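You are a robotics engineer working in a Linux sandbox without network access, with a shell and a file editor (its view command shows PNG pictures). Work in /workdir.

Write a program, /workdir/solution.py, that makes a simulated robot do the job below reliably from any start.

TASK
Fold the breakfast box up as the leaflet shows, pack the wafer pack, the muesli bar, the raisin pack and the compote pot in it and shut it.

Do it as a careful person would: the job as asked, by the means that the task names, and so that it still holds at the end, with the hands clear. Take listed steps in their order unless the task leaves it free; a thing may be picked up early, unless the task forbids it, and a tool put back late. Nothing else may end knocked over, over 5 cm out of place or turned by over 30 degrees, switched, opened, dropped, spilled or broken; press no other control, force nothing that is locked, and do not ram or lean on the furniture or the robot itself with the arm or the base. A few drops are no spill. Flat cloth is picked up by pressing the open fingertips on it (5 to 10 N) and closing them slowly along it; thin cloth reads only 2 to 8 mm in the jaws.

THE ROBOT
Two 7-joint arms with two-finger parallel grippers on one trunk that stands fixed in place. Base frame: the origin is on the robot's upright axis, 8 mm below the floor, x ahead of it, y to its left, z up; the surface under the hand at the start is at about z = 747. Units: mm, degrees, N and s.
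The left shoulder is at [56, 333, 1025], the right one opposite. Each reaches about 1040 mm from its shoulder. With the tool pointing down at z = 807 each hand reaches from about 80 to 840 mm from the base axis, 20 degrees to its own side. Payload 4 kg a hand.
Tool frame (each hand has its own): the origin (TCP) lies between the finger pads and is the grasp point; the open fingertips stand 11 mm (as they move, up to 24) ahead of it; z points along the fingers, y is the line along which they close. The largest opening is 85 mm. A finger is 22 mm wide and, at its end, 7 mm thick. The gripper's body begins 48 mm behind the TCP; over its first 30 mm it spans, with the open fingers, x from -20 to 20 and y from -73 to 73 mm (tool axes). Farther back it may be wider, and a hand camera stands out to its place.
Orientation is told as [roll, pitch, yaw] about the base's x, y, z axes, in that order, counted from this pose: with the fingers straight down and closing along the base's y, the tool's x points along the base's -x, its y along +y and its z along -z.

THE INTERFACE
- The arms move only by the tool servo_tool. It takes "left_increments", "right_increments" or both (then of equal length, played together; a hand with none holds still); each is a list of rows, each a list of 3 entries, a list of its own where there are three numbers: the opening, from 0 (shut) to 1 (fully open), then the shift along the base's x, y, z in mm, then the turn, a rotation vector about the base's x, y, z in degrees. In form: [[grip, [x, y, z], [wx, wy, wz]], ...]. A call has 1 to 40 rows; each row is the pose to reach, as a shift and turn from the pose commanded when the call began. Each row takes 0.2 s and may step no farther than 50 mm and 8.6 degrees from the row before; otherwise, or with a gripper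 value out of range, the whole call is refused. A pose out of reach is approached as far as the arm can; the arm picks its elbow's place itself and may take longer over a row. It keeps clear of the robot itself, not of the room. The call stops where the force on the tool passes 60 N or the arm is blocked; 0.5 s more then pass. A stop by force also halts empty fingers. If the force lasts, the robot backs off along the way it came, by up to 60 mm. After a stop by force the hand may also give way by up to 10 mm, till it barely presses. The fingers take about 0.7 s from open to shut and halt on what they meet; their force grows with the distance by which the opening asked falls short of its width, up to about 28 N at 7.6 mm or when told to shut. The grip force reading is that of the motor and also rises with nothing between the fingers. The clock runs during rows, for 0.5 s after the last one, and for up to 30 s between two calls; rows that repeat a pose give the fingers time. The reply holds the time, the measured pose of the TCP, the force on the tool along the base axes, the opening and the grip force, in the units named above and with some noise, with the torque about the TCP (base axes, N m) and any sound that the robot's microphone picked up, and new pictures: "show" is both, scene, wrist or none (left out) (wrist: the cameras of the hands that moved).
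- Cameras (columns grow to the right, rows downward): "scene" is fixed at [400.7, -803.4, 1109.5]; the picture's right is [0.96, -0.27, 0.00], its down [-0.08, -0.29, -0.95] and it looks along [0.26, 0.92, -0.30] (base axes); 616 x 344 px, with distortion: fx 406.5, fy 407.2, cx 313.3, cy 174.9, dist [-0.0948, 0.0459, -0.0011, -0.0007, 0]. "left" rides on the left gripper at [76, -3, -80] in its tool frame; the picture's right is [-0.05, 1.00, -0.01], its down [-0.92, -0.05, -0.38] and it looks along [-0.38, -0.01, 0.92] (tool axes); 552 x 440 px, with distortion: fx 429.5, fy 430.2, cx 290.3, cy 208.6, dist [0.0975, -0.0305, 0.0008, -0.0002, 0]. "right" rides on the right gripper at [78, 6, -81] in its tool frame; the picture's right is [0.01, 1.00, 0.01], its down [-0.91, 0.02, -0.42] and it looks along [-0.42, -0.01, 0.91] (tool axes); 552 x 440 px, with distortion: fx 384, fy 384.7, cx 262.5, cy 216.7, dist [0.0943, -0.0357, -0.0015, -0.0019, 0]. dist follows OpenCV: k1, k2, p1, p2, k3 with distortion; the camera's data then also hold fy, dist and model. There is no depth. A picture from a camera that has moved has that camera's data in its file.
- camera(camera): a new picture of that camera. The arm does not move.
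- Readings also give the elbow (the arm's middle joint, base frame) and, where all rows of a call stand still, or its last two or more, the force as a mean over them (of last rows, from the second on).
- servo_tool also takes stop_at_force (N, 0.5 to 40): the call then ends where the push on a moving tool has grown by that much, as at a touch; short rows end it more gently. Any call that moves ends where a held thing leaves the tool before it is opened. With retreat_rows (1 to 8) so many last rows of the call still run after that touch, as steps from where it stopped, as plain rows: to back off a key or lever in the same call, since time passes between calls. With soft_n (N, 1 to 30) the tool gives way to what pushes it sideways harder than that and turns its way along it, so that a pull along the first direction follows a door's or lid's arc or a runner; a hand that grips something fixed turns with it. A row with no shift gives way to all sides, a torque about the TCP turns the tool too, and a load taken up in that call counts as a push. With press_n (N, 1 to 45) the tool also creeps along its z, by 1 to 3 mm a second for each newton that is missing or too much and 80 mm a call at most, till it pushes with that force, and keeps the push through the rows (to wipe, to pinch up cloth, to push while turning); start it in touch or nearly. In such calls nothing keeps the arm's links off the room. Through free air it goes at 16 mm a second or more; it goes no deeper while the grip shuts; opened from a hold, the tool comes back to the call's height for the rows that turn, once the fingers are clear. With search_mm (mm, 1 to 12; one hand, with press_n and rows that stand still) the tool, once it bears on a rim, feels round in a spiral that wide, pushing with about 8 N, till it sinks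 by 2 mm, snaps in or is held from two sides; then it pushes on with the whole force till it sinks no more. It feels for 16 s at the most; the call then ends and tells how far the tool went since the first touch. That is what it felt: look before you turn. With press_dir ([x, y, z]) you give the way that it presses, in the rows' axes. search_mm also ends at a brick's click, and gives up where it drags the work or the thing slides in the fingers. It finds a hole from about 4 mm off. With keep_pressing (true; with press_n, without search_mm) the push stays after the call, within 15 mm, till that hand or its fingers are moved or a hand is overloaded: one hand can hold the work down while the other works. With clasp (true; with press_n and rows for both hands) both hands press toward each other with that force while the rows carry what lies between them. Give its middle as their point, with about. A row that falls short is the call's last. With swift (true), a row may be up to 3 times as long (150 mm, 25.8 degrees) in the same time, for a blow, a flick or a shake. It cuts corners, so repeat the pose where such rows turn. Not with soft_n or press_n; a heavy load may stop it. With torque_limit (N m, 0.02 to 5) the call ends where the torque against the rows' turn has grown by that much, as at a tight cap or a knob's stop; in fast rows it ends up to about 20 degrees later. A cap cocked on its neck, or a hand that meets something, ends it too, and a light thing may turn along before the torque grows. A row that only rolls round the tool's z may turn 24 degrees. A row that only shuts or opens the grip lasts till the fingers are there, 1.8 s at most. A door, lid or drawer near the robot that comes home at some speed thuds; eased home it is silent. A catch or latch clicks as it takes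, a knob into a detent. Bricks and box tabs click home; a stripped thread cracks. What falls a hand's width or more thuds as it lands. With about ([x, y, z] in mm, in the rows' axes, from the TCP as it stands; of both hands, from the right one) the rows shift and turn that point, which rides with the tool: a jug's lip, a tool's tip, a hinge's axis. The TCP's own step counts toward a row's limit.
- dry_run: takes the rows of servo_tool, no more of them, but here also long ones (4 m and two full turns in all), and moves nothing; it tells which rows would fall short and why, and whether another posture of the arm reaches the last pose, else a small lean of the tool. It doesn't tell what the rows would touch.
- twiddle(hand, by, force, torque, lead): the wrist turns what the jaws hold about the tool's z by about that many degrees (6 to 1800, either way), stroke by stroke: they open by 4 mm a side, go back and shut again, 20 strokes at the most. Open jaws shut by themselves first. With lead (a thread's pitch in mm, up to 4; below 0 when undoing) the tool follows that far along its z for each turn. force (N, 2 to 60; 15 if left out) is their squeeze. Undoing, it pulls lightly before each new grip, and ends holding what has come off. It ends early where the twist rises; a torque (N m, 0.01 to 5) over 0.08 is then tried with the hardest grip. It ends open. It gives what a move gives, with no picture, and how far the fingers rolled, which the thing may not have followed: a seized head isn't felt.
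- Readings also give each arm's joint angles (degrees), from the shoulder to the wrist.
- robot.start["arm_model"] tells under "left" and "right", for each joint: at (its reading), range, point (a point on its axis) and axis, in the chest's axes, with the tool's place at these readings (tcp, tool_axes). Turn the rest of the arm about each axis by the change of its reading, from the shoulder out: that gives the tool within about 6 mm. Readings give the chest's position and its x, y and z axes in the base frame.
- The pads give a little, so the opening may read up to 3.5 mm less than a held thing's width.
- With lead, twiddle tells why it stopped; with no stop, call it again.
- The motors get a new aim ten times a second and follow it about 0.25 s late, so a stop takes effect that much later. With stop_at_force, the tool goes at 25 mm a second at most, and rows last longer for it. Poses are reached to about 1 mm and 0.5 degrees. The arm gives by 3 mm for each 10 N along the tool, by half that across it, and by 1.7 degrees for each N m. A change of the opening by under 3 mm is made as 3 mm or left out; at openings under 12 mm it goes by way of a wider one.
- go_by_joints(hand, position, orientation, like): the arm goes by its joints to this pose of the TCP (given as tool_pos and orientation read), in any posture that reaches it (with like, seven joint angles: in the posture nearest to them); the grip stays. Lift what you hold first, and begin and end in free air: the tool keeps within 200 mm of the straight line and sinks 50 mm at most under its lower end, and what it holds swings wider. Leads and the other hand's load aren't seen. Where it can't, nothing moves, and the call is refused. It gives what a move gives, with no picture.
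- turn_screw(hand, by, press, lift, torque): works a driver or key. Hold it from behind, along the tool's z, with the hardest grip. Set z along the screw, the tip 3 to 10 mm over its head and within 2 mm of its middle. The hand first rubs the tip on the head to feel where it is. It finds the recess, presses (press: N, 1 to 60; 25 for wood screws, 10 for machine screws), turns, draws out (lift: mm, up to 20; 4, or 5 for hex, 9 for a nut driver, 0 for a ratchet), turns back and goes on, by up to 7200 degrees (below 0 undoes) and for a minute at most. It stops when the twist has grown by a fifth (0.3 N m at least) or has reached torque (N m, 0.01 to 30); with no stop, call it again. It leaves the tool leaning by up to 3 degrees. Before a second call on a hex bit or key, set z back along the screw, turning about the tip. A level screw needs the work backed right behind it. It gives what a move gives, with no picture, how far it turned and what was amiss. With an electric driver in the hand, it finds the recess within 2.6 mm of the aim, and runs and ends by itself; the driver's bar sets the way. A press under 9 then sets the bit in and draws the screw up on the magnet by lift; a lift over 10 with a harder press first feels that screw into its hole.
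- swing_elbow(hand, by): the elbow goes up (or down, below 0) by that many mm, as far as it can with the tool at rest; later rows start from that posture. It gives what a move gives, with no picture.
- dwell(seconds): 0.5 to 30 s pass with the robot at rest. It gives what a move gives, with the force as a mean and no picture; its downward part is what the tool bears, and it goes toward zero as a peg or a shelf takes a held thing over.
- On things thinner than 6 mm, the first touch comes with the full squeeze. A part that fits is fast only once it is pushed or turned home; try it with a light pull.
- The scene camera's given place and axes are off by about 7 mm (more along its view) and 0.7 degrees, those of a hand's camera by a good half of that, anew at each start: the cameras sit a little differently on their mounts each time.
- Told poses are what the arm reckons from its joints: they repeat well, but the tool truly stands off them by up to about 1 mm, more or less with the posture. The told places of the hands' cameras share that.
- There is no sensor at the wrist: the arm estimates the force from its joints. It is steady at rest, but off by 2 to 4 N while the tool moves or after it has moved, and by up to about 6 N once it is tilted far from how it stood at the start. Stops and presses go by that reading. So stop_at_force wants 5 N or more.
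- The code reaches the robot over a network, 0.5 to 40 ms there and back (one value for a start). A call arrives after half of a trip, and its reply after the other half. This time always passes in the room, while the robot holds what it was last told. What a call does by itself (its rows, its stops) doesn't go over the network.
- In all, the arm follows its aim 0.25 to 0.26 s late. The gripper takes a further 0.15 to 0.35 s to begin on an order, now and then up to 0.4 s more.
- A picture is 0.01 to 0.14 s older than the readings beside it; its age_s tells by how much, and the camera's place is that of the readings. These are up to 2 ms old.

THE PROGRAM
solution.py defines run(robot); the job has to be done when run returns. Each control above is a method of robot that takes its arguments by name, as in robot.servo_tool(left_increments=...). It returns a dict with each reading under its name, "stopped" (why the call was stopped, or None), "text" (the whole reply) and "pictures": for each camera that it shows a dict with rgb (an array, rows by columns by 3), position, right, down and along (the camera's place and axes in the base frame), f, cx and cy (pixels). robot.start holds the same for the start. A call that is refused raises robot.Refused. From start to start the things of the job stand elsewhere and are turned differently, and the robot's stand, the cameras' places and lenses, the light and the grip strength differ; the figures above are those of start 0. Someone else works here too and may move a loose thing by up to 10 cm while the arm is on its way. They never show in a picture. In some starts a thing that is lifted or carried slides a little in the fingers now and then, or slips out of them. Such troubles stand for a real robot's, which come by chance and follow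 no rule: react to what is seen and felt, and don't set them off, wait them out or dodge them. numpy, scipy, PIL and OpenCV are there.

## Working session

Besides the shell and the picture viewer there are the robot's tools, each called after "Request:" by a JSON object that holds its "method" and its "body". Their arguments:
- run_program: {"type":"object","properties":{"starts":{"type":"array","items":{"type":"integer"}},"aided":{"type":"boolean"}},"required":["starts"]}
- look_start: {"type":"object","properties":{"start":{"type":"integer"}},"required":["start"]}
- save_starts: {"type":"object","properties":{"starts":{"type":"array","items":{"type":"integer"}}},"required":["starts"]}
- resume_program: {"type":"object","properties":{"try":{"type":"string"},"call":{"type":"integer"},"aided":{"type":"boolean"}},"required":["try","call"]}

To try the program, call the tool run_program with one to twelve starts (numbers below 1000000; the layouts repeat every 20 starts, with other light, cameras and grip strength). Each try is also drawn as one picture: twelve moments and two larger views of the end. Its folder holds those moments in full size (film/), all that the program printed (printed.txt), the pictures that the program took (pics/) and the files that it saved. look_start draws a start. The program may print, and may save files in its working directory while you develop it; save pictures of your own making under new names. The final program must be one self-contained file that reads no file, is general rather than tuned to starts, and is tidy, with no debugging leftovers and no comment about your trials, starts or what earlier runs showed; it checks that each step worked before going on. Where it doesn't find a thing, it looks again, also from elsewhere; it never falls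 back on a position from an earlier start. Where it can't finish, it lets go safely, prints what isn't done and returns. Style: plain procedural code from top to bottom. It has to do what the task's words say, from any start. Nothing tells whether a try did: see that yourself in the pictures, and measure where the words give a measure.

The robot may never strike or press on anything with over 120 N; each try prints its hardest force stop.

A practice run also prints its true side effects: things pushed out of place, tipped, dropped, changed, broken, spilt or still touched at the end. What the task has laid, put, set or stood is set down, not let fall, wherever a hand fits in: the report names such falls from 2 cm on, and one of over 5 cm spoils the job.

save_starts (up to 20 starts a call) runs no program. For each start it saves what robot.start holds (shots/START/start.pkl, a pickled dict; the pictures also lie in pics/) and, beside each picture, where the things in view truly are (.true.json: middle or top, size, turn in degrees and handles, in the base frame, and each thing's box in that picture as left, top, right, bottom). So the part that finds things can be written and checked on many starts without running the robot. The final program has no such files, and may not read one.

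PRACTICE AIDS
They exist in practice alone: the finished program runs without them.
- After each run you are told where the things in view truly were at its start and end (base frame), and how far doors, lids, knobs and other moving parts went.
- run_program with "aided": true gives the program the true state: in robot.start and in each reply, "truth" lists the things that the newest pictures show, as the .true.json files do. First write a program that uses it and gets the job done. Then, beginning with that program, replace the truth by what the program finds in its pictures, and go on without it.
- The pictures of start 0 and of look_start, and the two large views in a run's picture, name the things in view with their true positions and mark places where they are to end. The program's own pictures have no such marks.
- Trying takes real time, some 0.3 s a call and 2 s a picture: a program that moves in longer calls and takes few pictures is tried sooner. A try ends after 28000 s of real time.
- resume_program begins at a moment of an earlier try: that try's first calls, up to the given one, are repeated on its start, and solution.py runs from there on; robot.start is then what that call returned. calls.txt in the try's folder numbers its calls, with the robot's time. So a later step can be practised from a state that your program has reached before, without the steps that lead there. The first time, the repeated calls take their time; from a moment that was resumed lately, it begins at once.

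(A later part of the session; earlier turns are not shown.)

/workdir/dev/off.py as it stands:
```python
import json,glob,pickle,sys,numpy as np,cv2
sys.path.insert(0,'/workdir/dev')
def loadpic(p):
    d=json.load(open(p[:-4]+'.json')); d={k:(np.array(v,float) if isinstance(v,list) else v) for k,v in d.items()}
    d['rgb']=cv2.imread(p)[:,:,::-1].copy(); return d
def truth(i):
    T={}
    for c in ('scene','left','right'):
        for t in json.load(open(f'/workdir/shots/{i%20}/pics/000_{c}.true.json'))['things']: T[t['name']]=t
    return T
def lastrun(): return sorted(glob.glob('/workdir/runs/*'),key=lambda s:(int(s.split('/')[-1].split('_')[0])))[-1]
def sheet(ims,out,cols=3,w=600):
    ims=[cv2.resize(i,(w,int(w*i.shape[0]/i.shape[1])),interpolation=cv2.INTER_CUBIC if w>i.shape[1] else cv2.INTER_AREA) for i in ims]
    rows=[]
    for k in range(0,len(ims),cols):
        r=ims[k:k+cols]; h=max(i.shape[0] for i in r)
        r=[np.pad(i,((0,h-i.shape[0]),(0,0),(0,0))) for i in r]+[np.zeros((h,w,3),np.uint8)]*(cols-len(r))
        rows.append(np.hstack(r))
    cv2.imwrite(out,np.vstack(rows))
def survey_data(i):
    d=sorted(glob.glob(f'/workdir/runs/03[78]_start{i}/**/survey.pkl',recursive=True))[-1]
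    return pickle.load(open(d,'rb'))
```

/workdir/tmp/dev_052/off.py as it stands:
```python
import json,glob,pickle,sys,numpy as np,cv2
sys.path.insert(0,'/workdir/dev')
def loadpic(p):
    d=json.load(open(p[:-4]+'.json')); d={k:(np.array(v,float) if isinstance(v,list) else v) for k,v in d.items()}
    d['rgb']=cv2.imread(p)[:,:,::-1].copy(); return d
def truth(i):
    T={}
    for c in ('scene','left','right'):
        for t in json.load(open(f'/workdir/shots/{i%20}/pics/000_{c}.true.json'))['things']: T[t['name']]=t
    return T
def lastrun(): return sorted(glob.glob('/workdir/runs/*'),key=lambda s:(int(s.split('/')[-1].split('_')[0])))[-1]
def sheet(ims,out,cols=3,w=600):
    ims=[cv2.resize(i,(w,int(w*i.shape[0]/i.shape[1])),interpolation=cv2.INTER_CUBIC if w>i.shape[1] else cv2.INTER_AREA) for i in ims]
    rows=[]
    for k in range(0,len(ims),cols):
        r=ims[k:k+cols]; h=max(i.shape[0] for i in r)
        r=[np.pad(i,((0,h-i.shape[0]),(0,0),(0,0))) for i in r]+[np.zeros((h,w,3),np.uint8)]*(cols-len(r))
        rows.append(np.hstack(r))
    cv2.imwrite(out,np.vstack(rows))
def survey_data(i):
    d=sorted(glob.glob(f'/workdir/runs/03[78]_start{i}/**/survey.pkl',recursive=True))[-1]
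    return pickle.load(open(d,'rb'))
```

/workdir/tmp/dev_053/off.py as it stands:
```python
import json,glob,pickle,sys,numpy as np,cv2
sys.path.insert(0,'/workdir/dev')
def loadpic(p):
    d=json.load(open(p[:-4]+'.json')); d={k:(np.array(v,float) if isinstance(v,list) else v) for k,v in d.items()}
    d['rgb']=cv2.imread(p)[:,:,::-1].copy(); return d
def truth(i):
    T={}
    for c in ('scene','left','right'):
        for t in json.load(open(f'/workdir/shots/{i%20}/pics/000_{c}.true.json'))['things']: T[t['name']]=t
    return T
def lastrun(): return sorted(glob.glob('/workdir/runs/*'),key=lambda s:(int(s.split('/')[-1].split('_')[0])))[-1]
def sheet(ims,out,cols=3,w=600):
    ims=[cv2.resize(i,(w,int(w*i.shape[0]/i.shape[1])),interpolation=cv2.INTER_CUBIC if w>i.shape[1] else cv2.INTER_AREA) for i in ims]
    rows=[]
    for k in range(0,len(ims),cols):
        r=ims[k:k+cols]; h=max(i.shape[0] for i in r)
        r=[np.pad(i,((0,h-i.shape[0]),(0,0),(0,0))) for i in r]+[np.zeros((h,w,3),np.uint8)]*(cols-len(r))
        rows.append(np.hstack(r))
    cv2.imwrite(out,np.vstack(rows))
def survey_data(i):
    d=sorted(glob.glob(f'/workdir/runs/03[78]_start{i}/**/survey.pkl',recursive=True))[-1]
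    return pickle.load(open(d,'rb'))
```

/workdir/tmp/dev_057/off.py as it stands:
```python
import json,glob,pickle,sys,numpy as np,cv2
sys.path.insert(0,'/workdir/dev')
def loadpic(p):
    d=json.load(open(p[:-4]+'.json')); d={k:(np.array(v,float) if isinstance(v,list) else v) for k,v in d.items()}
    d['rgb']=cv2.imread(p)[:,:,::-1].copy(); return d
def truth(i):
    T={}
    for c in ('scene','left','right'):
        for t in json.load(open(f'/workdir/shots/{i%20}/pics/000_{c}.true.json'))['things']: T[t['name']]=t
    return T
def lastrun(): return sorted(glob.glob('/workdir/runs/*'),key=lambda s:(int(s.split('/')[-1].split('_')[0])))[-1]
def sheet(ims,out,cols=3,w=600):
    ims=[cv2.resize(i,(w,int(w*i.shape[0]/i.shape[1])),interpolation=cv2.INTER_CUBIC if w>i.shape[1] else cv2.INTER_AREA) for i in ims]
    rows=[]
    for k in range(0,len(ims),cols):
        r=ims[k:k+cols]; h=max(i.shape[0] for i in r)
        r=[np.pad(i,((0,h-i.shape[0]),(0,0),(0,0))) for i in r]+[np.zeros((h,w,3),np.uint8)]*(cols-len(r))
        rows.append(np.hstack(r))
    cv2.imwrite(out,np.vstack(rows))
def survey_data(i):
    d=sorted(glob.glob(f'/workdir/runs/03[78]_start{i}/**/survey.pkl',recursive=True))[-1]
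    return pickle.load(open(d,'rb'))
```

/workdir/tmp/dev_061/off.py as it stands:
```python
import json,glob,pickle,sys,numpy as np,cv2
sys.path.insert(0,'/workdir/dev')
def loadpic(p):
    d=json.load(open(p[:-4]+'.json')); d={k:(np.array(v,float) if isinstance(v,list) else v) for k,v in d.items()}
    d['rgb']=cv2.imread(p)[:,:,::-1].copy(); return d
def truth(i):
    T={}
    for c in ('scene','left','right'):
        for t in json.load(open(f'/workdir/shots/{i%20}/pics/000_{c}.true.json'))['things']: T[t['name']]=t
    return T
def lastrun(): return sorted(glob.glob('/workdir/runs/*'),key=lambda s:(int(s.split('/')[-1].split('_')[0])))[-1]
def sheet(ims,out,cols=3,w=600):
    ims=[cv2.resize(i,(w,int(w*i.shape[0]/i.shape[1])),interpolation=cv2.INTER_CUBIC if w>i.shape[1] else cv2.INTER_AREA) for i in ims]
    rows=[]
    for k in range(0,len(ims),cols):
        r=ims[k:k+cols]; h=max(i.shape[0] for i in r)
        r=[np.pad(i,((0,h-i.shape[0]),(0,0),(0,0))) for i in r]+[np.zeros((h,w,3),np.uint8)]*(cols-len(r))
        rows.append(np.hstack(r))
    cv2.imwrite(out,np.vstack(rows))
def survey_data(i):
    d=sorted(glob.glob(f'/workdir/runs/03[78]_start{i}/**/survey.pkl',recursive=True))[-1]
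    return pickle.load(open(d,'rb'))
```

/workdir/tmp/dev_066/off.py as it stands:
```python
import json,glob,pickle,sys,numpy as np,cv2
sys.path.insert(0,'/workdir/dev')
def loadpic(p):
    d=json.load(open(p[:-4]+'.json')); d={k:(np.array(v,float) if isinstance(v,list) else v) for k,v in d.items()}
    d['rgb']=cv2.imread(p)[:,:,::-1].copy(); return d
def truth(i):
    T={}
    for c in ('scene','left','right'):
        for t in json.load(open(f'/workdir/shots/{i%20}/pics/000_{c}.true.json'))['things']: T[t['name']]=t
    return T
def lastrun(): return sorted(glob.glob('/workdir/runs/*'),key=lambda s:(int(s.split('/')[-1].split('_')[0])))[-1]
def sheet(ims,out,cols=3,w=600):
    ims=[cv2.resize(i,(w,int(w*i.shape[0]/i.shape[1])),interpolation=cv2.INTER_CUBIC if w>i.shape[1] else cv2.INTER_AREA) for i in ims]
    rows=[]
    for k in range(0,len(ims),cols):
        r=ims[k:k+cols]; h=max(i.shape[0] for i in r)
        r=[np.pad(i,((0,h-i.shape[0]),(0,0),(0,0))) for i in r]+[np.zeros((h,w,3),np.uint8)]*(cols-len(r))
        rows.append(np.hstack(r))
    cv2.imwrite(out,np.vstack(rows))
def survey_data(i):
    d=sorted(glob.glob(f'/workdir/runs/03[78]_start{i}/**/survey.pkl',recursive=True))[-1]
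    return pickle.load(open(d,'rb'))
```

```bash
cd /workdir && sed -n '/^def obstacles/,$p' dev/j1.py
```

```text
def obstacles(but):
    """Points on and under all that stands up from the table, the other food and the raised panels, with some height to spare."""
    points = [np.zeros((1, 3))]
    rings = [np.split(food_corners(n, p), 2)[1] for n, p in S["food"].items() if n != but]
    for ring in rings + [world(np.split(c, 2)[1]) for c in folded(S["angles"]).values()]:
        rim = np.vstack(np.linspace(ring, np.roll(ring, -1, 0), 80 // len(ring)))
        for x, y, z in np.vstack([rim, (rim + ring.mean(0)) / 2]):
            points += [(x, y, S["table"] + w) for w in np.arange(1.15 * (z - S["table"]), 5, -35)]
    return np.vstack(points)


def clearance(pose, points):
    """The least distance from the hand (fingers, knuckles, body, camera) to these points."""
    tcp, axes, opening = pose
    local = (points - tcp) @ axes
    local[:, 1] = np.abs(local[:, 1])
    tip, half = tip_reach(opening), opening / 2
    low = np.array([(-11, half, tip - 40), (-20, -half - 31, -75), (-50, -50, -WRIST), (40, -60, -130)])
    high = np.array([(11, half + 13, tip), (20, half + 31, tip - 40), (50, 50, -70), (110, 60, -65)])
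    out = np.maximum(low - local[:, None], local[:, None] - high)
    return (np.linalg.norm(np.maximum(out, 0), axis=2) + np.minimum(out.max(2), 0)).min()


def choose_grasp(name, for_box, rolls=(0,)):
    """The hand and its open pose round the food; for_box, only across its width and nearly upright. None if it's hemmed in."""
    x, y, yaw, length, width, _ = S["food"][name]
    turns = [(t, width) for t in range(0, 360, 15 if name == POT else 180)]
    turns += [(t, length) for t in (90, 270) if length < 72 and name != POT and not for_box]
    pitches = (0, 10, -10, 20) + (() if for_box else (30, 40, 48))
    points, best = obstacles(name), (-np.inf, None, None)
    for (turn, across), pitch, roll, shift, play in itertools.product(turns, pitches, rolls, (0, -18, 18) if length > 80 else (0,), (16, 8)):
        heading = (yaw + turn + 180) % 360 - 180
        score = play / 4 - 0.15 * abs(pitch) - 0.4 * abs(roll) - 0.12 * abs(shift) - 0.01 * abs(heading) - (across > width)
        if abs(heading) > 115 or score <= best[0]:
            continue
        axes, opening = upright(heading, pitch, roll), min(85, across + play)
        height = 6 + 0.15 * abs(pitch) + 0.33 * abs(roll)
        tips = np.array([x, y, S["table"] + height]) + rot(W, heading)[:, 0] * (shift + 0.12 * pitch)
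        pose = (tips - axes[:, 2] * tip_reach(across), axes, opening)
        hands = [h for h in HANDS if in_reach(h, pose) and in_reach(h, raised(pose, 70))]
        gap = min(clearance(pose, points), clearance(raised(pose, 70, 85.0), points))
        score += 2 * min(gap - 5, 0) + 0.2 * min(clearance(pose, S["fence"]) - 15, 0)
        if hands and gap > 0 and score > best[0]:
            best = score, max(hands, key=lambda h: y * shoulder(h)[1]), pose
    return best[1:]


def pass_over(hand, pose, **options):
    """Goes to pose just so high that the hand, and a food in it, clear everything. False if it was stopped."""
    here, points, way = S["cmd"][hand], obstacles(None), []
    turn = heading_of(pose) - heading_of(here)
    for t in np.linspace(0, 1, int(max(np.linalg.norm(pose[0] - here[0]) / 28, abs(turn) / 90)) + 2):
        tcp, axes, opening = between(here, (pose[0], rot(W, -turn) @ pose[1], pose[2]), t)
        apart = np.linalg.norm(points[:, :2] - tcp[:2], axis=1)
        clear = max(S["table"] + 10, (points[:, 2] - 1.2 * np.maximum(apart - 90, 0)).max()) + 40
        way.append((tcp + max(0, clear - tcp[2]) * W, rot(W, turn * t) @ axes, opening))
    if move({hand: way + [pose]}, **options)["stopped"]:
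        return False
    true_up(hand)
    return True


def squeeze(hand, name):
    """Shuts the jaws on a food. A soft pack is only just held: they shut bit by bit, and open in between, as they make no change under 3 mm."""
    tcp, axes, _ = S["cmd"][hand]
    width = np.ptp(food_corners(name, S["food"][name]) @ axes[:, 1])
    if name == POT:
        move({hand: (tcp, axes, width - 6)}, hold=4)
        return grips(hand)
    for opening in np.arange(width + 1.8, width - 5, -0.35):
        move({hand: (tcp, axes, opening + 4.5)}, hold=4)
        reply = move({hand: (tcp, axes, opening)}, hold=4, carrying=True)
        if reply[hand + "_grip_force"] > 0.1 and grip_force(hand) > 0.8:
            return S["last"][hand + "_opening"] < opening + 3
    return False


def grips(hand):
    return grip_force(hand) > 0.25


def grip_force(hand):
    return np.mean([wait(0.5)[hand + "_grip_force"] for _ in range(6)])


def pick_up(name, for_box):
    """Takes the food and lifts it a little. Gives the hand and the pose that it took it in, or None if no grasp fits."""
    for _ in range(8):
        hand, pose = choose_grasp(name, for_box)
        if hand is None:
            return None
        pass_over(hand, raised(pose, 70, 85.0))
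        before = S["food"][name]
        place, fit = fit_food([take(hand)], name, before, 30)
        if fit < 0.6:
            find_food(name)
            continue
        S["food"][name] = place
        turn = 0 if name == POT else (place[2] - before[2] + 90) % 180 - 90
        if np.linalg.norm(place[:2] - before[:2]) > 6 or abs(turn) > 5:
            continue
        pose = moved_with(pose, before, place, turn)
        move({hand: raised(pose, 28)}, step=15)
        move({hand: pose}, step=5, stop_at_force=6)
        if S["cmd"][hand][0][2] - pose[0][2] < 5 and squeeze(hand, name):
            pose = S["cmd"][hand]
            if not move({hand: raised(pose, 12)}, step=6, carrying=True)["stopped"] and grips(hand):
                S["held"] = hand
                return hand, pose
        release(hand)
        find_food(name)
    raise RuntimeError(f"the {name} couldn't be picked up")


def moved_with(pose, origin, goal, turn):
    """The pose after what it holds has gone from origin to goal and turned about the upright."""
    origin, goal = np.array([*origin[:2], 0]), np.array([*goal[:2], 0])
    return goal + rot(W, turn) @ (pose[0] - origin), rot(W, turn) @ pose[1], pose[2]


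def release(hand):
    pose = (*S["cmd"][hand][:2], min(85, max(S["last"][hand + "_opening"] + 9, S["cmd"][hand][2])))
    move({hand: pose}, hold=2)
    S["held"] = None
    move({hand: raised(pose, 70)}, step=15)


def set_down(name, hand, grasp, goal, heading, floor=0.0):
    """Carries the held food to goal, the tool's x toward heading, and lowers it till it stands. False if it got lost or stuck."""
    turn = heading - heading_of(grasp)
    pose = raised(moved_with(grasp, S["food"][name], goal, turn), floor)
    if not (pass_over(hand, raised(pose, 32), carrying=True) and grips(hand)):
        S["food"][name][:2] = S["cmd"][hand][0][:2]
        return False
    move({hand: raised(pose, -1)}, step=5, stop_at_force=6, carrying=True)
    S["food"][name][:3] = *goal[:2], S["food"][name][2] + turn
    return S["cmd"][hand][0][2] - pose[0][2] < 12


# ---------------------------------------------------------------- making room

def footprint(box, rectangles):
    """A map of these rectangles (u from, to, v from, to) with the box at that place."""
    here = S["box"]
    set_box(*box)
    rings = [to_map(world([(u, v, 0) for u in r[:2] for v in r[2:]])) for r in rectangles]
    set_box(*here)
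    return draw_solids(S["top"].shape, rings).astype(np.uint8)


def work_place():
    """Where the box is best folded: square to the robot, on the table, clear of what stands behind it and in reach of both hands."""
    y, yaw = (100, 0) if S["front"] == "left" else (-100, 180)
    behind = (S["top"] == 0) & S["inside"]

    def cost(x):
        overhang = (footprint((x, y, yaw), [(-108, 0, -300, 150)]) & ~S["inside"]).sum()
        return overhang + (footprint((x, y, yaw), [(0, 230, -300, 150)]) & behind).sum() + 2 * abs(x - 480)

    return np.array([min(range(400, 556, 5), key=cost), y, S["box"][2] + (yaw - S["box"][2] + 180) % 360 - 180])


def park(name):
    """Moves the food to the nearest free spot out of the way."""
    for _ in range(4):
        taken = pick_up(name, False)
        if taken is None:
            return False
        hand, grasp = taken
        others = draw_solids(S["top"].shape, [to_map(food_corners(n, p)) for n, p in S["food"].items() if n != name])
        room = cv2.distanceTransform((S["top"] & ~S["busy"] & (others == 0)).astype(np.uint8), cv2.DIST_L2, 5) * MAP_CELL
        grid = level_grid(MAP_CORNER + MAP_HALF, MAP_HALF, MAP_CELL, 0)[..., :2]
        far = np.linalg.norm(grid - shoulder(hand)[:2], axis=2)
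        cost = np.linalg.norm(grid - S["food"][name][:2], axis=2) + 20 * np.maximum(66 - room, 0) + 20 * np.maximum(np.abs(far - 500) - 160, 0)
        stands = set_down(name, hand, grasp, grid[np.unravel_index(cost.argmin(), cost.shape)], 0)
        put_by(hand)
        stand_back(hand)
        if stands:
            return True
        find_food(name)
    raise RuntimeError(f"the {name} couldn't be moved out of the way")


def put_by(hand):
    """Lets go; what the hand may still hold is first lowered onto whatever is under it."""
    pose = S["cmd"][hand]
    above = pose[0][2] - S["table"] - tip_reach(pose[2]) - 6
    if above > 10 and grips(hand):
        move({hand: raised(pose, -above)}, step=5, stop_at_force=8)
    release(hand)


def make_room():
    goal = S["goal"] = work_place()
    S["busy"] = footprint(goal, [(-200, 200, -380, 230), (-70, 130, -480, 320)]) > 0
    for box in np.linspace(S["box"], goal, 12):
        S["busy"] |= footprint(box, [(-165, 165, -310, 160), (-110, 110, -362, 215)]) > 0
    for _ in range(4):
        waiting = [n for n, p in S["food"].items() if (draw_solids(S["top"].shape, [to_map(food_corners(n, p))]) * S["busy"]).any()]
        if all([park(name) for name in waiting]):
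            return
    raise RuntimeError("the food round the box couldn't be moved out of the way")


def slide_blank():
    """Both hands press their fingertips on the blank, as far apart as they can reach, and draw it to the work place."""
    def spot(end, v, w):
        return corner_at([0, v, w], 0 * V, lean(8 * end) + 0.15 * U)

    def spots(w):
        return {S[ENDS[end]]: spot(end, apart[end], w) for end in ENDS}

    for attempt in range(6):
        look_at_box(-1, -130)
        here, miss = S["box"], S["box"] - S["goal"]
        miss[2] = (miss[2] + 180) % 360 - 180
        if np.linalg.norm(miss[:2]) < 10 + 3 * attempt and abs(miss[2]) < 2 + attempt:
            return
        apart = {end: next((v for v in places if in_reach(S[ENDS[end]], spot(end, v, 110))), -80 + 90 * end)
                 for end, places in ((1, (165, 110, 50)), (-1, (-320, -270, -210)))}
        for hand, pose in spots(14).items():
            travel(hand, pose, 120)
        first, ways = spots(2.5), {h: [] for h in HANDS}
        move({h: pushing(h, first[h], -28 * W) for h in HANDS}, step=5)
        for box in np.linspace(here, here - miss, 9)[1:]:
            set_box(*box)
            for hand, pose in spots(2.5).items():
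                ways[hand].append(pushing(hand, pose, 12 * unit(pose[0] - first[hand][0]) - 28 * W))
        move(ways, step=10, turn=3)
        move({h: [spots(4)[h], spots(14)[h], spots(110)[h]] for h in HANDS})
    raise RuntimeError("the box couldn't be drawn into reach")
```

```bash
cd /workdir && cat dev/j2.py
```

```text
# ---------------------------------------------------------------- folding

def look_at_box(end, v, *crease):
    """The hand of that end looks at the box about v, and the box frame is set anew. Gives the picture.
    crease: a panel that was just bent, with the least and the most angle that it may stand at."""
    hand = S[ENDS[end]]

    def fits():
        for searches in ((14, 6), (6, 3)):
            if crease:
                measure(pic, *crease)
            share = fit_box([pic], searches=searches)
        return share > 0.6 - 0.05 * attempt

    if "far side" in S["angles"] and "far side" not in S["locked"]:
        S["angles"]["far side"] = min(S["angles"]["far side"], 76)  # seen edge-on, its sag would pass for a shift of the box
    for attempt in range(5):
        z = lean(end * (20, 8)[attempt % 2]) + 0.15 * U
        travel(hand, looking(hand, world([0, v, 20]), 400 + 25 * attempt, tips_at([0, 0, 0], z)[1]), 130)
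        pic, box, angles = take(hand), S["box"], dict(S["angles"])
        if fits():
            return pic
        set_box(*box)
        S["angles"] = dict(angles)
        search_box([pic], box[2] + np.arange(-45, 46, 3))
        if np.linalg.norm(S["box"][:2] - box[:2]) > 200 or not fits():
            set_box(*box)
            S["angles"] = angles
    raise RuntimeError("the box was lost from sight")


def angle_of(name, least, most, end, v):
    look_at_box(end, v, name, least, most)
    return S["angles"][name]


def hold(end, v, force, tilt=25):
    """The hand of that end pins the card to the table at v; the other hand then sees where it lies."""
    hand, z = S[ENDS[end]], lean(end * tilt)
    for _ in range(3):
        spot, above = world([0, v, 0]), tips_at([0, v, 12], z)
        travel(hand, above, 130, step=30)
        pressed = forced(hand, tips_at([0, v, 2.5], z), -force * W)
        S["pinning"], S["hold"] = (hand, pressed, above), (end, v, force, tilt)
        stopped = move({hand: [tips_at([0, v, 3], z), pressed]}, step=8)["stopped"]
        move({hand: S["cmd"][hand]}, hold=3, press_n=force, press_dir=[0, 0, -1], keep_pressing=True)
        look_at_box(-end, v - 60 * end)
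        if not stopped and np.linalg.norm(world([0, v, 0]) - spot) < 10:
            return
        lift_off(120)
        look_at_box(-end, v - 60 * end)
    raise RuntimeError("the box couldn't be held down")


def lift_off(by):
    hand, pressed, above = S.pop("pinning")
    S["cmd"][hand] = pressed
    move({hand: raised(above, 8)}, step=15)
    true_up(hand)
    move({hand: raised(above, by)})


def keep_hold():
    """Pins the card anew if the holding hand has been knocked off it."""
    if S["last"][S["pinning"][0] + "_contact_force"][2] < 15:
        lift_off(110)
        look_at_box(*S["hold"][:2])
        hold(*S["hold"])


def unhold(end, v):
    lift_off(110)
    look_at_box(end, v + 60 * end)


def mind_table_edge(point, margin):
    """The fingers can't get hold of a cut edge that lies just inside the table's edge; so the pinning hand first shifts the box."""
    lip = (world(point) - S["edge"][0]) @ S["edge"][1] - 4
    if abs(lip) < margin:
        end, v, _, tilt = S["hold"]
        hand, by = S[ENDS[end]], np.copysign(margin + 4, lip) - lip
        way = (0, 2.5, -20 * W), (by, 2.5, np.copysign(8, by) * U - 20 * W), (by, 2.5, -20 * W), (by, 12, 0 * W)
        lift_off(8)
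        move({hand: [forced(hand, tips_at([u, v, w], lean(end * tilt)), force) for u, w, force in way]}, step=4)
        set_box(*(S["box"] + by * S["axes"] @ U))
        hold(*S["hold"])


def raise_edge(hand, hinge, out, along, radius, x, push, lift, rest=0.0, shut=True):
    """Lifts a flat panel by its cut edge: two fingertips press on that edge and step down it in turn as it rises."""
    def at(finger, angle, below, n, up, rise, ahead, opening=36, off=0):
        closing = unit(along * 42 + W * rise - out * ahead)
        facing = unit((out - closing * (out @ closing)) * [1, 1, 0])
        facing = unit(facing - closing * (facing @ closing))
        z = np.cross(closing, facing)
        edge = hinge + (radius + off) * np.cos(np.radians(angle)) * out + (radius * np.sin(np.radians(angle)) - below) * W
        middle = edge + 21 * finger * along + 11 * facing - closing * finger * (opening / 2 + 3)
        return forced(hand, tips_at(middle, -z * np.sign(z[2]), facing * np.sign(facing @ x), opening), up * W - n * out)

    step = np.degrees(np.arcsin(7 / radius))
    if rest < step:
        travel(hand, at(1, 0, -8, 0, 0, -1, 5, off=10), 115, step=30)
        move({hand: [at(1, 0, 0, 0, -3, -1, 5, off=8), at(1, 0, 0.5, 0, -4, -1, 5), at(1, 0, 0.5, push, -4, -1, 5)]}, step=5)
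        move({hand: [at(1, step, 0, push, lift / 2, 7, 5), at(1, step, 0, push, lift / 2, 7, 0),
                     at(-1, step, 7, 0.8 * push, lift / 2, 7, -5)]}, step=4, turn=3)
    else:
        travel(hand, at(-1, min(rest, 40), 7, 0, 0, 7, -5, off=20), 115, step=30)
    arc = [(a, k) for a, k in ((14, 1), (22, 1), (30, 0.7), (38, 0.35), (47, 0)) if a > min(rest, 40)]
    move({hand: [at(-1, a, 7, 0.7 * push, lift, 7 * k, -5 * k, 36 * k if shut else 36) for a, k in arc]}, step=radius / 7)


def crease(end, name, middle, along, x, wanted, seconds):
    """Raises a panel and bends it on so far that it springs back to about the wanted angle."""
    hand, (_, out, place, outline) = S[ENDS[end]], PANELS[name]
    radius = (np.array(outline) @ out[:2]).max() - place
    hinge, top, rest = out * place + middle, wanted / 0.72 + 31, 0.0

    def at(angle, force, r=radius - 10):
        turn = rot(np.cross(out, W), angle)
        point = hinge - 34 * along + 1.5 * W + turn @ (r * out - 1.5 * W)
        return forced(hand, corner_at(point, -out, 0.17 * along - W, x), force * turn @ W)

    for attempt in range(4):
        keep_hold()
        if rest < 8:
            mind_table_edge(hinge + radius * out + 21 * along, 8 + 4 * attempt)
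        raise_edge(hand, hinge, out, along, radius, x, 15, 3, rest)
        move({hand: [at(a, 6) for a in np.linspace(60, top, 6)]}, step=12)
        wait(seconds)
        clear = at(0.4 * top, 0, radius + 5)
        move({hand: [at(a, 0) for a in np.linspace(top - 20, 0.5 * top, 4)] + [clear, raised(clear, 50)]}, step=20)
        S["angles"].update({ear: -13 for ear, (parent, *_) in PANELS.items() if parent == name})
        rest = angle_of(name, 0, wanted + 14, end, hinge[1] + 45 * end)
        if rest > wanted - 8:
            return
        top += min(wanted - rest, 8) * (rest > wanted / 2)
    raise RuntimeError(f"the {name} of the box wouldn't stay up")


def fold_ear(end, side):
    """The finger starts low and rises as it goes round: the side wall mustn't tip in, or the ear's corner jams on the floor."""
    hand, name, z = S[ENDS[end]], f"{SIDES[side]} {ENDS[end]} ear", lean(8 * end)

    def at(angle, gap=0):
        turn = rot(np.cross(side * U, W), 90) @ rot(np.cross(end * V, W), angle)
        face, hinge = turn @ W, [side * 97, end * 83.2, np.interp(angle, [0, 90], [11, 27])]
        point = hinge + turn @ (np.interp(angle, [50, 100], [48, 40]) * end * V)
        return tips_at(point - face * (1.5 + gap + 11 * abs(face[0]) + 10 * abs(face[1])), z)

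    for _ in range(3):
        keep_hold()
        travel(hand, at(-60, 8), 120, step=30)
        if move({hand: [at(a) for a in np.linspace(-45, 155, 14)]}, step=15, stop_at_force=16)["stopped"]:
            move({hand: [at(10, 8), raised(at(10, 8), 75)]}, step=20)
        else:
            wait(3)
            move({hand: [at(135), at(110, 8), raised(at(110, 8), 65)]}, step=20)
        if angle_of(name, -30, 110, end, 60 * end) > 65:
            S["locked"].append(name)
            return
    raise RuntimeError(f"the {name} of the box wouldn't stay in")


def fold_sides_and_ears():
    hold(-1, -15, 42)
    crease(1, "far side", 6 * V, -V, U, 88, 4)
    unhold(-1, -15)
    hold(1, 15, 42)
    crease(-1, "near side", -6 * V, V, U, 88, 4)
    lift_off(8)
    hold(1, 45, 35)
    fold_ear(-1, 1)
    fold_ear(-1, -1)
    unhold(1, 45)
    hold(-1, -68, 38, 32)
    fold_ear(1, -1)
    fold_ear(1, 1)


def right_sides():
    hand = S["front"]
    for side in SIDES:
        way = [forced(hand, corner_at([side * u, 55, w], -side * U, lean(10)), -side * n * U)
               for u, w, n in ((120, 40, 0), (97, 40, 4), (110, 42, 0), (110, 95, 0))]
        travel(hand, way[0], 125, step=30)
        move({hand: way[1:] + [tips_at([0, 110, 100], lean(10))]})


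def raise_front_wall():
    """Bends the front wall up far enough for a finger to get under it."""
    hand, rest = S["front"], 0.0
    for _ in range(4):
        keep_hold()
        raise_edge(hand, 86.6 * V, V, U, 109.7, V, 12, 1.5, rest, shut=False)
        move({hand: [corner_at(86.6 * V + rot(U, a) @ (100 * V), -V, x=V, opening=36) for a in (54, 64)]}, step=15, hold=3)
        move({hand: corner_at([0, 205, 85], -V, x=V, opening=36)})
        rest = angle_of("front wall", 0, 45, 1, 50)
        if rest > 15:
            return
    raise RuntimeError("the front wall couldn't be raised")


def roll_front_wall():
    """Creases the wall's top in the fork of the fingers, stands the wall up, rolls it over the ears and pinches the tabs home."""
    hand = S["front"]

    def outer(v, w, tilt, opening, force=(0, 0, 0)):
        return jaws_at(1, v, w, tilt, opening, force, finger=1)

    def behind_wall(angle, tilt, opening):
        turn = rot(U, angle)
        return outer(*([0, 86.6, 1.5] + turn @ [0, 47, 0] + 1.5 * turn[2, 1] * V)[1:], tilt, opening, 5 * turn @ W)

    travel(hand, outer(210, 80, 40, 50), 130)
    move({hand: outer(204, 22, 40, 50)})
    move({hand: [outer(170, 24, 40, 50), outer(128, 31, 40, 50), outer(128, 31, 40, 28), outer(128.5, 30.5, 40, 6)]}, step=15, hold=1)
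    move({hand: [jaws_at(1, 131, 28, 20, 6), jaws_at(1, 135, 24, 0, 6), jaws_at(1, 138, 14, -40, 6, (0, 2, -6))]}, step=15)
    wait(3)
    move({hand: [jaws_at(1, 140, 26, 15, 6), jaws_at(1, 146, 28, 25, 45), outer(150, 10, 45, 85)]}, step=15)
    move({hand: [behind_wall(a, tilt, 85) for a, tilt in ((10, 45), (30, 52), (50, 60), (70, 66), (88, 66))]}, step=12)
    move({hand: [behind_wall(89, 68, opening) for opening in range(82, 45, -4)]}, hold=1)
    move({hand: [outer(89, 47, 40, 47, (0, -2, -3)), outer(89, 45, 15, 46, -8 * W), outer(89, 42, 0, 44, -8 * W)]}, turn=5)
    for w, opening in ((29, 37), (22, 26), (3, 27)):
        move({hand: outer(88.5, w, 0, opening, -opening / 6 * W)}, step=4, hold=1)
    move({hand: [outer(88.5, 3, 0, 18, -4 * W), jaws_at(1, 83.2, 3, 0, 0, -4 * W)]}, step=3, hold=2)
    for push in (9, 16, 22):
        pinched = move({hand: jaws_at(1, 83.2, 3, 0, 0, (0, push, -6))}, step=2, hold=4)[hand + "_opening"]
        if pinched < 11:
            break
    move({hand: [jaws_at(1, 83.2, 3, 0, 0), jaws_at(1, 83.2, 8, 0, 30)]}, hold=4)
    move({hand: [jaws_at(1, 83.2, 75, 0, 30), jaws_at(1, 82, 70, 0, 0)]}, hold=3)
    move({hand: [jaws_at(1, 82, 57, 0, 0), jaws_at(1, 82, 56, 0, 0, -20 * W)]}, step=4)
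    move({hand: jaws_at(1, 82, 110, 0, 0)})
    if not 6 < pinched < 12:
        raise RuntimeError("the front wall's tabs didn't go into their slots")
    for name in ("front wall", "wall top", "inner wall", "far side", "near side", "far front ear", "near front ear"):
        S["angles"][name] = 89.7
        S["locked"].append(name)


def fold_front_wall():
    right_sides()
    raise_front_wall()
    roll_front_wall()
    look_at_box(1, 40)
    unhold(-1, -68)


def fold_wings_and_flap():
    look_at_box(-1, -260)
    hold(1, -200, 42, 20)
    crease(-1, "flap", 0 * U, U, -V, 50, 0.5)
    for side in SIDES.values():
        crease(-1, side + " wing", -236 * V, V, U, 96, 4)
    S["locked"] += ["flap", "far wing", "near wing", "lid"]
    unhold(1, -200)


def lift_lid():
    """Takes the lid by its flap and swings it up, so that it stays far enough off the table for a hand to get under it."""
    hand = S["back"]

    def on_flap(wall, opening, depth):
        angles = np.cumsum([wall, 0.3 * wall, S["angles"]["flap"] - 0.4 * wall])
        lengths = np.array([53, 163, depth])
        return jaws_at(-1, -86.6 - lengths @ np.cos(np.radians(angles)), 1.5 + lengths @ np.sin(np.radians(angles)), 90 - angles[2], opening)

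    for _ in range(3):
        rest = S["angles"].get("back wall", 0)
        travel(hand, on_flap(rest, 34, 110), 160)
        move({hand: on_flap(rest, 34, 22)}, step=20)
        if move({hand: on_flap(rest, 0, 20)}, hold=4)[hand + "_opening"] > 1.5:
            move({hand: [on_flap(wall, 0, 20) for wall in np.linspace(rest, 65, 9)[1:]]}, step=20, hold=4)
            move({hand: [on_flap(wall, 0, 20) for wall in (57, 49, 42)]}, step=20)
            move({hand: on_flap(42, 30, 20)}, hold=4)
            move({hand: [on_flap(42, 30, 70), jaws_at(-1, -330, 240, 30, 30)]}, step=25)
            return
        move({hand: [on_flap(rest, 34, 22), on_flap(rest, 34, 110)]}, step=10)
        angle_of("flap", 0, 90, -1, -300)
    raise RuntimeError("the lid couldn't be taken by its flap")


def push_back_wall_up():
    """Gets under the lid and stands the back wall up with one finger, while the other bears the lid."""
    hand = S["back"]
    move({hand: [jaws_at(-1, -385, 130, 60, 0), jaws_at(-1, -340, 30, 68, 0)]}, step=25)
    move({hand: [jaws_at(-1, *(-86.6 * V - rot(U, -a) @ (r * V))[1:], 68, 0) for a, r in ((10, 185), (25, 175), (40, 165), (55, 150))]}, step=20)
    move({hand: jaws_at(-1, -135, 112, 72, 80, finger=-1)}, step=8)
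    move({hand: jaws_at(-1, -88.1, 38, 72, 80, 6 * V, finger=1)}, step=8)
    wait(5)
    move({hand: [jaws_at(-1, -150, 38, 72, 80, finger=1), jaws_at(-1, -260, 38, 72, 40, finger=1)]}, step=20)
    move({hand: [jaws_at(-1, -330, 70, 65, 40), jaws_at(-1, -340, 250, 30, 85)]})


def take_front_wall():
    travel(S["front"], jaws_at(1, 83, 36, 0, 30), 130, step=30)
    move({S["front"]: jaws_at(1, 83, 36, 0, 0)}, hold=4)


def leave_front_wall():
    pose = S["cmd"][S["front"]]
    move({S["front"]: raised(pose, 0, 30)}, hold=4)
    move({S["front"]: raised(pose, 75, 30)})


def lid_is_up():
    S["locked"] = [name for name in S["locked"] if name != "back wall"]
    S["angles"].update({"back wall": 40, "lid": 8})
    angle = angle_of("back wall", 0, 70, 1, -40)
    S["angles"]["lid"] = min(angle / 5, 8)
    S["locked"].append("back wall")
    return angle > 25


def raise_lid():
    for _ in range(3):
        take_front_wall()
        look_at_box(-1, -60)
        if S["angles"].get("back wall", 0) < 15:
            lift_lid()
        push_back_wall_up()
        leave_front_wall()
        if lid_is_up():
            return
    raise RuntimeError("the lid wouldn't stay up")


# ---------------------------------------------------------------- packing and shutting

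def see_packed(name):
    """The food's corners in the box frame, as the front hand sees them; None if it isn't in the box where it was put."""
    pic = look_at_box(1, 0)
    place, fit = fit_food([pic], name, S["food"][name], 30, FLOOR)
    if fit < 0.6 or np.abs(in_box([*place[:2], 0])[:2]).max() > 85:
        return None
    S["food"][name] = place
    return in_box(food_corners(name, place))


def shove(name, side):
    """Pushes a long pack toward that side wall, leaving room for the lid's wing. Gives how far from the middle it then begins."""
    hand, width = S["front"], S["food"][name][4]
    for attempt in range(5):
        corners = see_packed(name)
        if corners is None:
            break
        inner, v = (corners[:, 0] * side).min(), corners[:, 1].mean()
        if inner > 73 - width - attempt:
            return inner
        way = [corner_at([side * u, v, w], side * U, opening=40) for u, w in ((inner - 6, 9), (79 - width, 9), (74 - width, 10), (74 - width, 70))]
        travel(hand, way[0], 120, step=30)
        move({hand: way[1:3]}, step=6)
        move({hand: way[3]})
        S["food"][name][:2] = world([side * (76 - width / 2), v, 0])[:2]
    raise RuntimeError(f"the {name} couldn't be pushed aside in the box")


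def draw_box_to(place):
    look_at_box(1, 0)
    take_front_wall()
    set_box(*place)
    move({S["front"]: jaws_at(1, 83, 36, 0, 0)}, step=8, turn=2)
    leave_front_wall()
    look_at_box(1, 0)
    stand_back(S["front"])


def draw_aside(name):
    """Draws a food a little way off what it lies against, with the fingers open and the hand leaning. False if they don't fit."""
    hand, pose = choose_grasp(name, False, (8, -8, 16, -16))
    if hand is None:
        return False
    pass_over(hand, raised(pose, 70))
    move({hand: pose}, step=5, stop_at_force=6)
    tcp, axes, opening = S["cmd"][hand]
    away = unit(axes[:, 1] * [1, 1, 0] * -axes[2, 1])
    move({hand: [(tcp + k * away + w * W, axes, opening) for k, w in ((28, 0), (24, 0), (24, 70))]}, step=8)
    find_food(name)
    return True


def fetch(name):
    """Brings a food to where the fingers can take it upright; if need be, the box is drawn off it meanwhile. False if it can't be got at."""
    home, (u, v, _) = S["box"], in_box([*S["food"][name][:2], 0])
    away = S["axes"] @ (-20 * np.sign(u) * U if abs(v) < 87 else -50 * np.sign(v) * V)
    freed = park(name) or draw_aside(name)
    if not freed and max(abs(u), abs(v)) > 90:
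        for k in range(1, 5):
            if not freed:
                draw_box_to(home + k * away)
                freed = park(name)
        draw_box_to(home)
    look_at_box(1, 0)
    return freed


def pack(name, u, face, along):
    """Sets the food in the box at u, its length that way, and its outer face at v = face (0: in the middle)."""
    for attempt in range(9):
        stand_back(*HANDS)
        taken = pick_up(name, True)
        if taken is None:
            if fetch(name):
                continue
            break
        hand, grasp = taken
        goal, x = [u, face - np.sign(face) * S["food"][name][4] / 2, 0], S["axes"] @ along
        stands = set_down(name, hand, grasp, world(goal), np.degrees(np.arctan2(x[1], x[0])), FLOOR)
        put_by(hand)
        stand_back(hand)
        corners = see_packed(name)
        if corners is None:
            lid_is_up()
            find_food(name)
        elif stands and np.linalg.norm((corners.mean(0) - goal)[:2]) < 14 + attempt:
            return
    if see_packed(name) is None:
        raise RuntimeError(f"the {name} couldn't be set in the box")


def pack_food():
    """The long packs go along the side walls, and the small things in the lane between them."""
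    for name, side in ((WAFERS, -1), (BAR, 1)):
        pack(name, side * (53 - S["food"][name][4] / 2), 0, V)
        shove(name, side)
    lane = (shove(BAR, 1) - shove(WAFERS, -1)) / 2
    pack(RAISINS, lane, -69, U)
    pack(POT, lane, 44, U)
    for name in FOOD:
        if see_packed(name) is None:
            raise RuntimeError(f"the {name} isn't to be seen in the box")


def tuck_lid_in():
    """The back hand bends the lid over between its two fingers, while the front hand steadies the box and then tucks the flap in.
    Tells whether the lid was felt to go right down."""
    front, back = S["front"], S["back"]

    def finger(v, w, force=(0, 0, 0)):
        return forced(front, corner_at([0, v, w], -V, lean(42)), force)

    def bending(angle, force=(0, 6, -2)):
        above = 16.5 + 1.5 * np.tan(np.radians(angle / 2))
        return jaws_at(-1, -88.1, 38, 90 - angle + np.degrees(np.arcsin(above * np.sin(np.radians(angle)) / 80)), 80, force, finger=1)

    move({front: [finger(110, 100), finger(100, 30), finger(88.6, 30)]})
    move({back: [jaws_at(-1, -340, 250, 30, 80), jaws_at(-1, -330, 80, 65, 80), jaws_at(-1, -260, 38, 72, 80, finger=1)]})
    move({back: jaws_at(-1, -125, 38, 72, 80, finger=1)}, step=20)
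    move({back: jaws_at(-1, -88.1, 38, 72, 80, 6 * V, finger=1)}, step=8)
    move({back: [bending(a) for a in (30, 45, 60)]}, turn=4)
    move({front: [finger(115, 40), finger(115, 125), finger(88, 118)]}, step=20)
    move({front: [finger(82, 100, -2 * V), finger(76, 84, -4 * V), finger(67, 72, -6 * V)], back: [bending(a) for a in (62, 66, 70)]}, step=6)
    move({front: finger(71, 59, -7 * V), back: bending(79, (0, 7, -6))}, step=4)
    move({front: [finger(90, 62), finger(95, 105), finger(55, 105)]}, step=15)
    move({front: finger(62, 56, -8 * W), back: bending(88)}, step=6)
    short = told_pose(wait(5), front)[0][2] - finger(62, 56)[0][2]
    move({front: finger(70, 120), back: jaws_at(-1, -130, 100, 14, 80, finger=1)}, step=10)
    stand_back(back)
    return short < 2


def stands_out(pic):
    """The share of a strip round the box's outline that shows card, where it has the table behind it."""
    mask = draw_solids(pic["light"].shape, [project(pic, world(c)) for c in folded(S["angles"]).values()])
    strip = (cv2.dilate(mask, np.ones((19, 19))) - cv2.dilate(mask, np.ones((9, 9)))) * pic["open"] > 0.9
    counted = over_table(pic, np.argwhere(strip)[:, ::-1])
    return (card_map(pic)[strip][counted] > 0.6).sum() / max(counted.sum(), 1)


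def is_shut():
    """Whether no card shows past the outline of a shut box, seen from the front and from the back."""
    S["angles"].update({"back wall": 88, "lid": 92, "flap": 88, "far back ear": 90, "near back ear": 90})
    S["locked"] = list(PANELS)
    pic = look_at_box(1, 0)
    stand_back(S["front"])
    return max(stands_out(pic), stands_out(look_from_behind(0, 50))) < 0.04


def shut_lid():
    if not lid_is_up():
        raise_lid()
    for _ in range(4):
        pressed_home = tuck_lid_in()
        wait(10)
        if is_shut() and pressed_home:
            return
    raise RuntimeError("the lid wouldn't stay shut")


# ---------------------------------------------------------------- the job

STEPS = [
    (survey, "finding the box and the food"),
    (make_room, "making room"),
    (slide_blank, "drawing the box into reach"),
    (fold_sides_and_ears, "folding the sides and their ears"),
    (fold_front_wall, "folding and locking the front wall"),
    (fold_wings_and_flap, "folding the lid's wings and flap"),
    (raise_lid, "raising the back wall and the lid"),
    (pack_food, "packing the food"),
    (shut_lid, "shutting the box"),
]


def let_go():
    if S["held"]:
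        put_by(S["held"])
    if "pinning" in S:
        lift_off(110)
    for hand in HANDS:
        release(hand)
    stand_back(*HANDS)


def run(robot):
    begin(robot)
    for number, (step, _) in enumerate(STEPS):
        try:
            step()
        except (RuntimeError, robot.Refused) as trouble:
            print(f"Stopped: {trouble}. Not done: {', '.join(what for _, what in STEPS[number:])}.")
            let_go()
            return
    print("The box is folded, packed and shut.")
```

```bash
cd /workdir && ls tmp | head -60; ls runs | head -8; ls runs/001_start0/pics | grep png | head -30
```

```text
a.png
after_all.txt
b.png
before.txt
c.py
cov.py
dev_052
dev_053
dev_057
dev_061
dev_066
e.py
final_066.py
g.py
k.py
m0.png
m1.png
ortho.py
p1.py
p2.py
p3.py
p4.py
parts.py
spots.txt
sq.py
sq2.py
tab.py
top.py
v.py
v1.py
002_start0
003_start0
004_start0
005_start1
006_start1
007_start1
008_start1
009_start1ls: cannot access 'runs/001_start0/pics': No such file or directory
```

```bash
cd /workdir && ls runs/002_start0/pics | grep png | tr '\n' ' '; ls runs/002_start0; python3 - <<'E'
import sys; sys.path.insert(0,'dev')
from off import *
fs=sorted(glob.glob('runs/002_start0/pics/*.png'))[3:15]
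sheet([cv2.imread(f) for f in fs],'/workdir/tmp/a.png',4,330); print(fs)
E
```

```text
007_right.png calls.txt
film.png
pics
printed.txt
solution.pyTraceback (most recent call last):
  File "<stdin>", line 4, in <module>
  File "/workdir/dev/off.py", line 19, in sheet
    cv2.imwrite(out,np.vstack(rows))
                    ~~~~~~~~~^^^^^^
    return _nx.concatenate(arrs, 0, dtype=dtype, casting=casting)
           ~~~~~~~~~~~~~~~^^^^^^^^^^^^^^^^^^^^^^^^^^^^^^^^^^^^^^^
ValueError: need at least one array to concatenate
```

View /workdir/tmp/a.png

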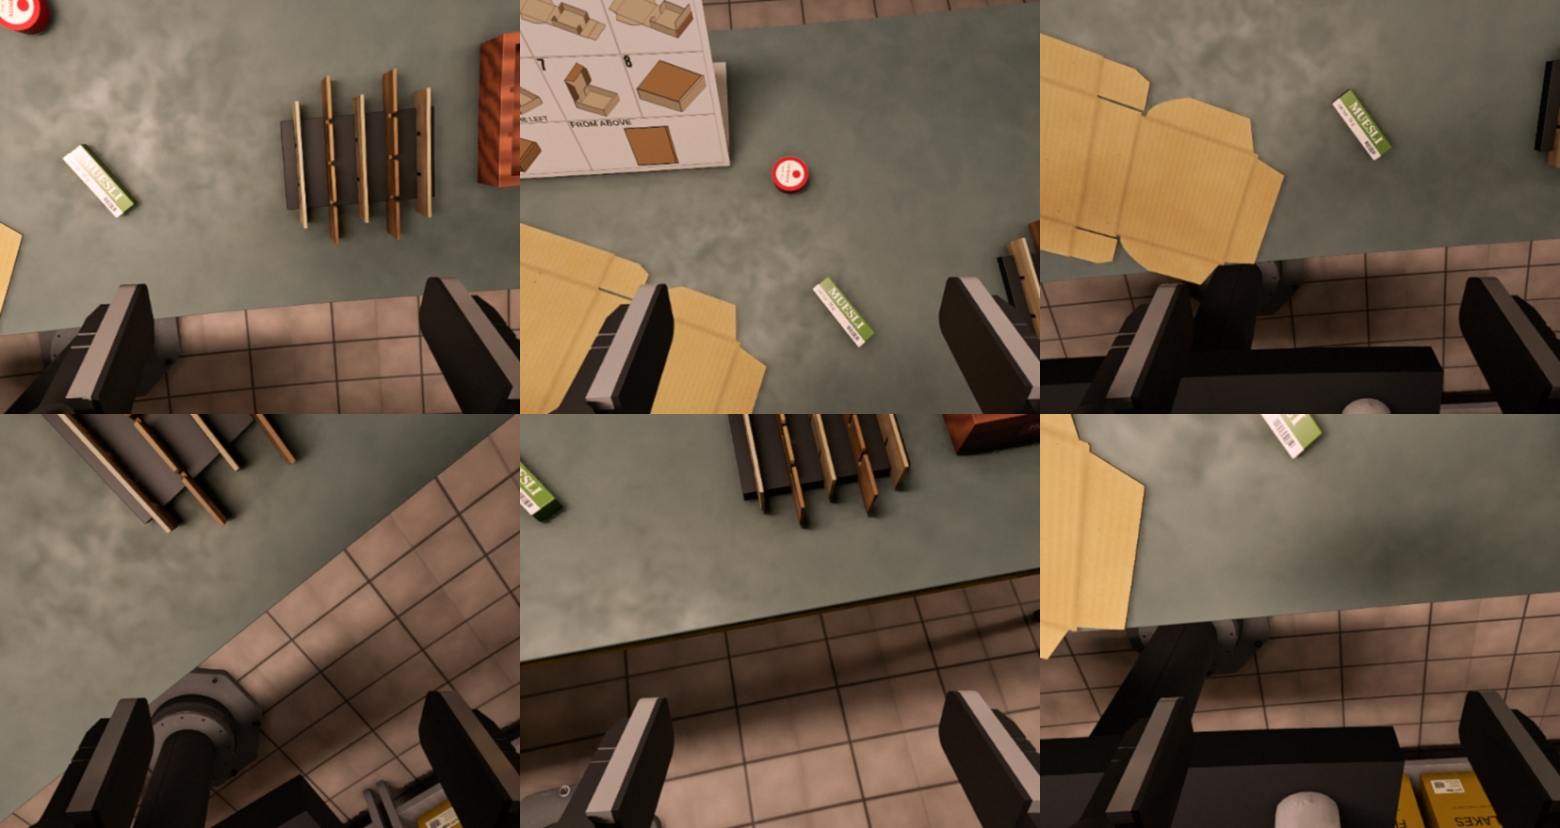

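```bash
cd /workdir && python3 -c "
import cv2
i=cv2.imread('runs/002_start0/pics/007_right.png'); cv2.imwrite('tmp/a.png',cv2.resize(i,None,fx=2.2,fy=2.2,interpolation=cv2.INTER_CUBIC))"
```

```text
(no output)
```

View /workdir/tmp/a.png

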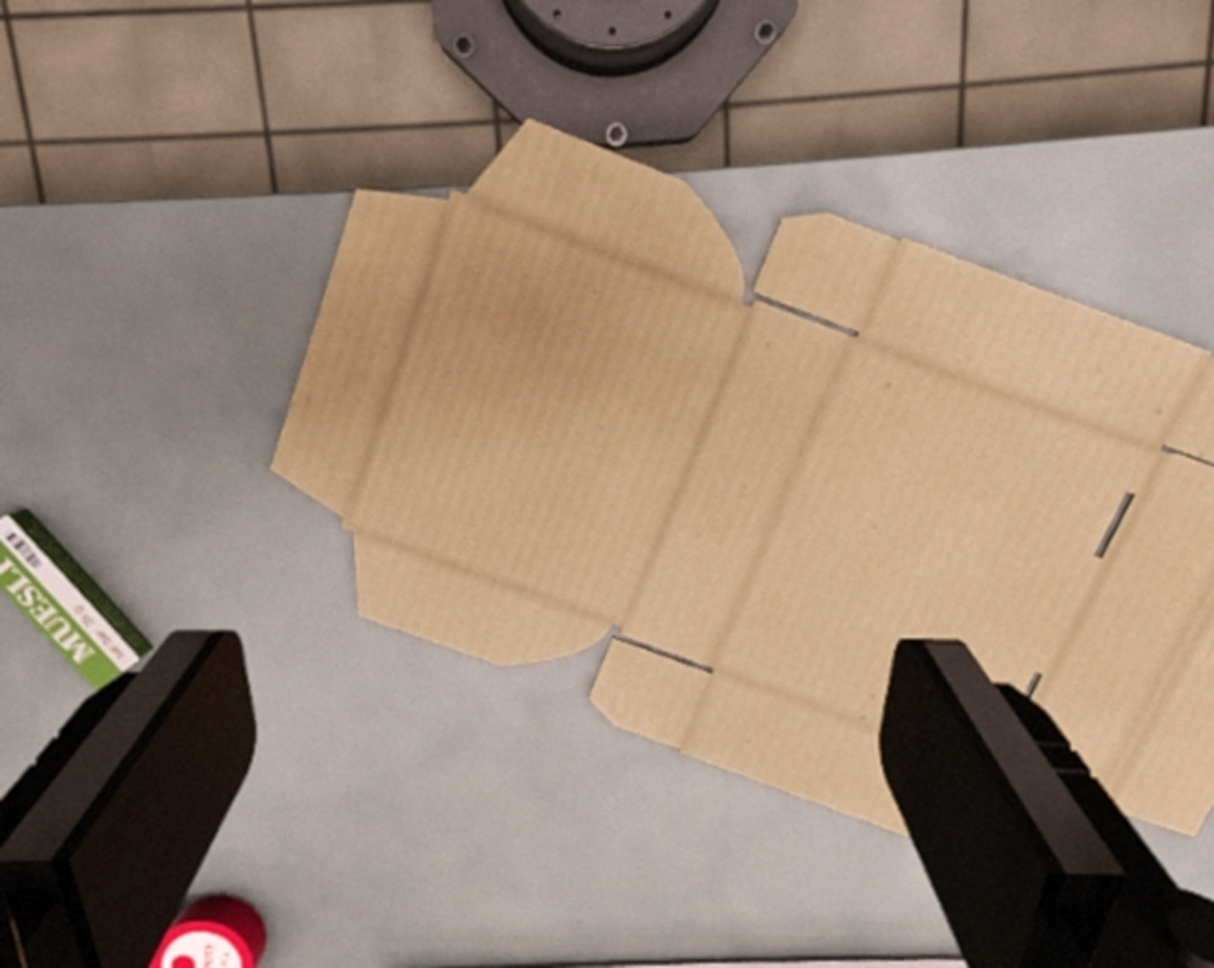

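```bash
cd /workdir && ls pics runs/003_start0/pics | grep -v json | tr '\n' ' '; grep -il leaflet runs/0[0-3]*/solution.py | head; grep -n -i -B2 -A6 leaflet runs/003_start0/solution.py | head -40
```

```text
pics: ls: cannot access 'runs/003_start0/pics': No such file or directory
```

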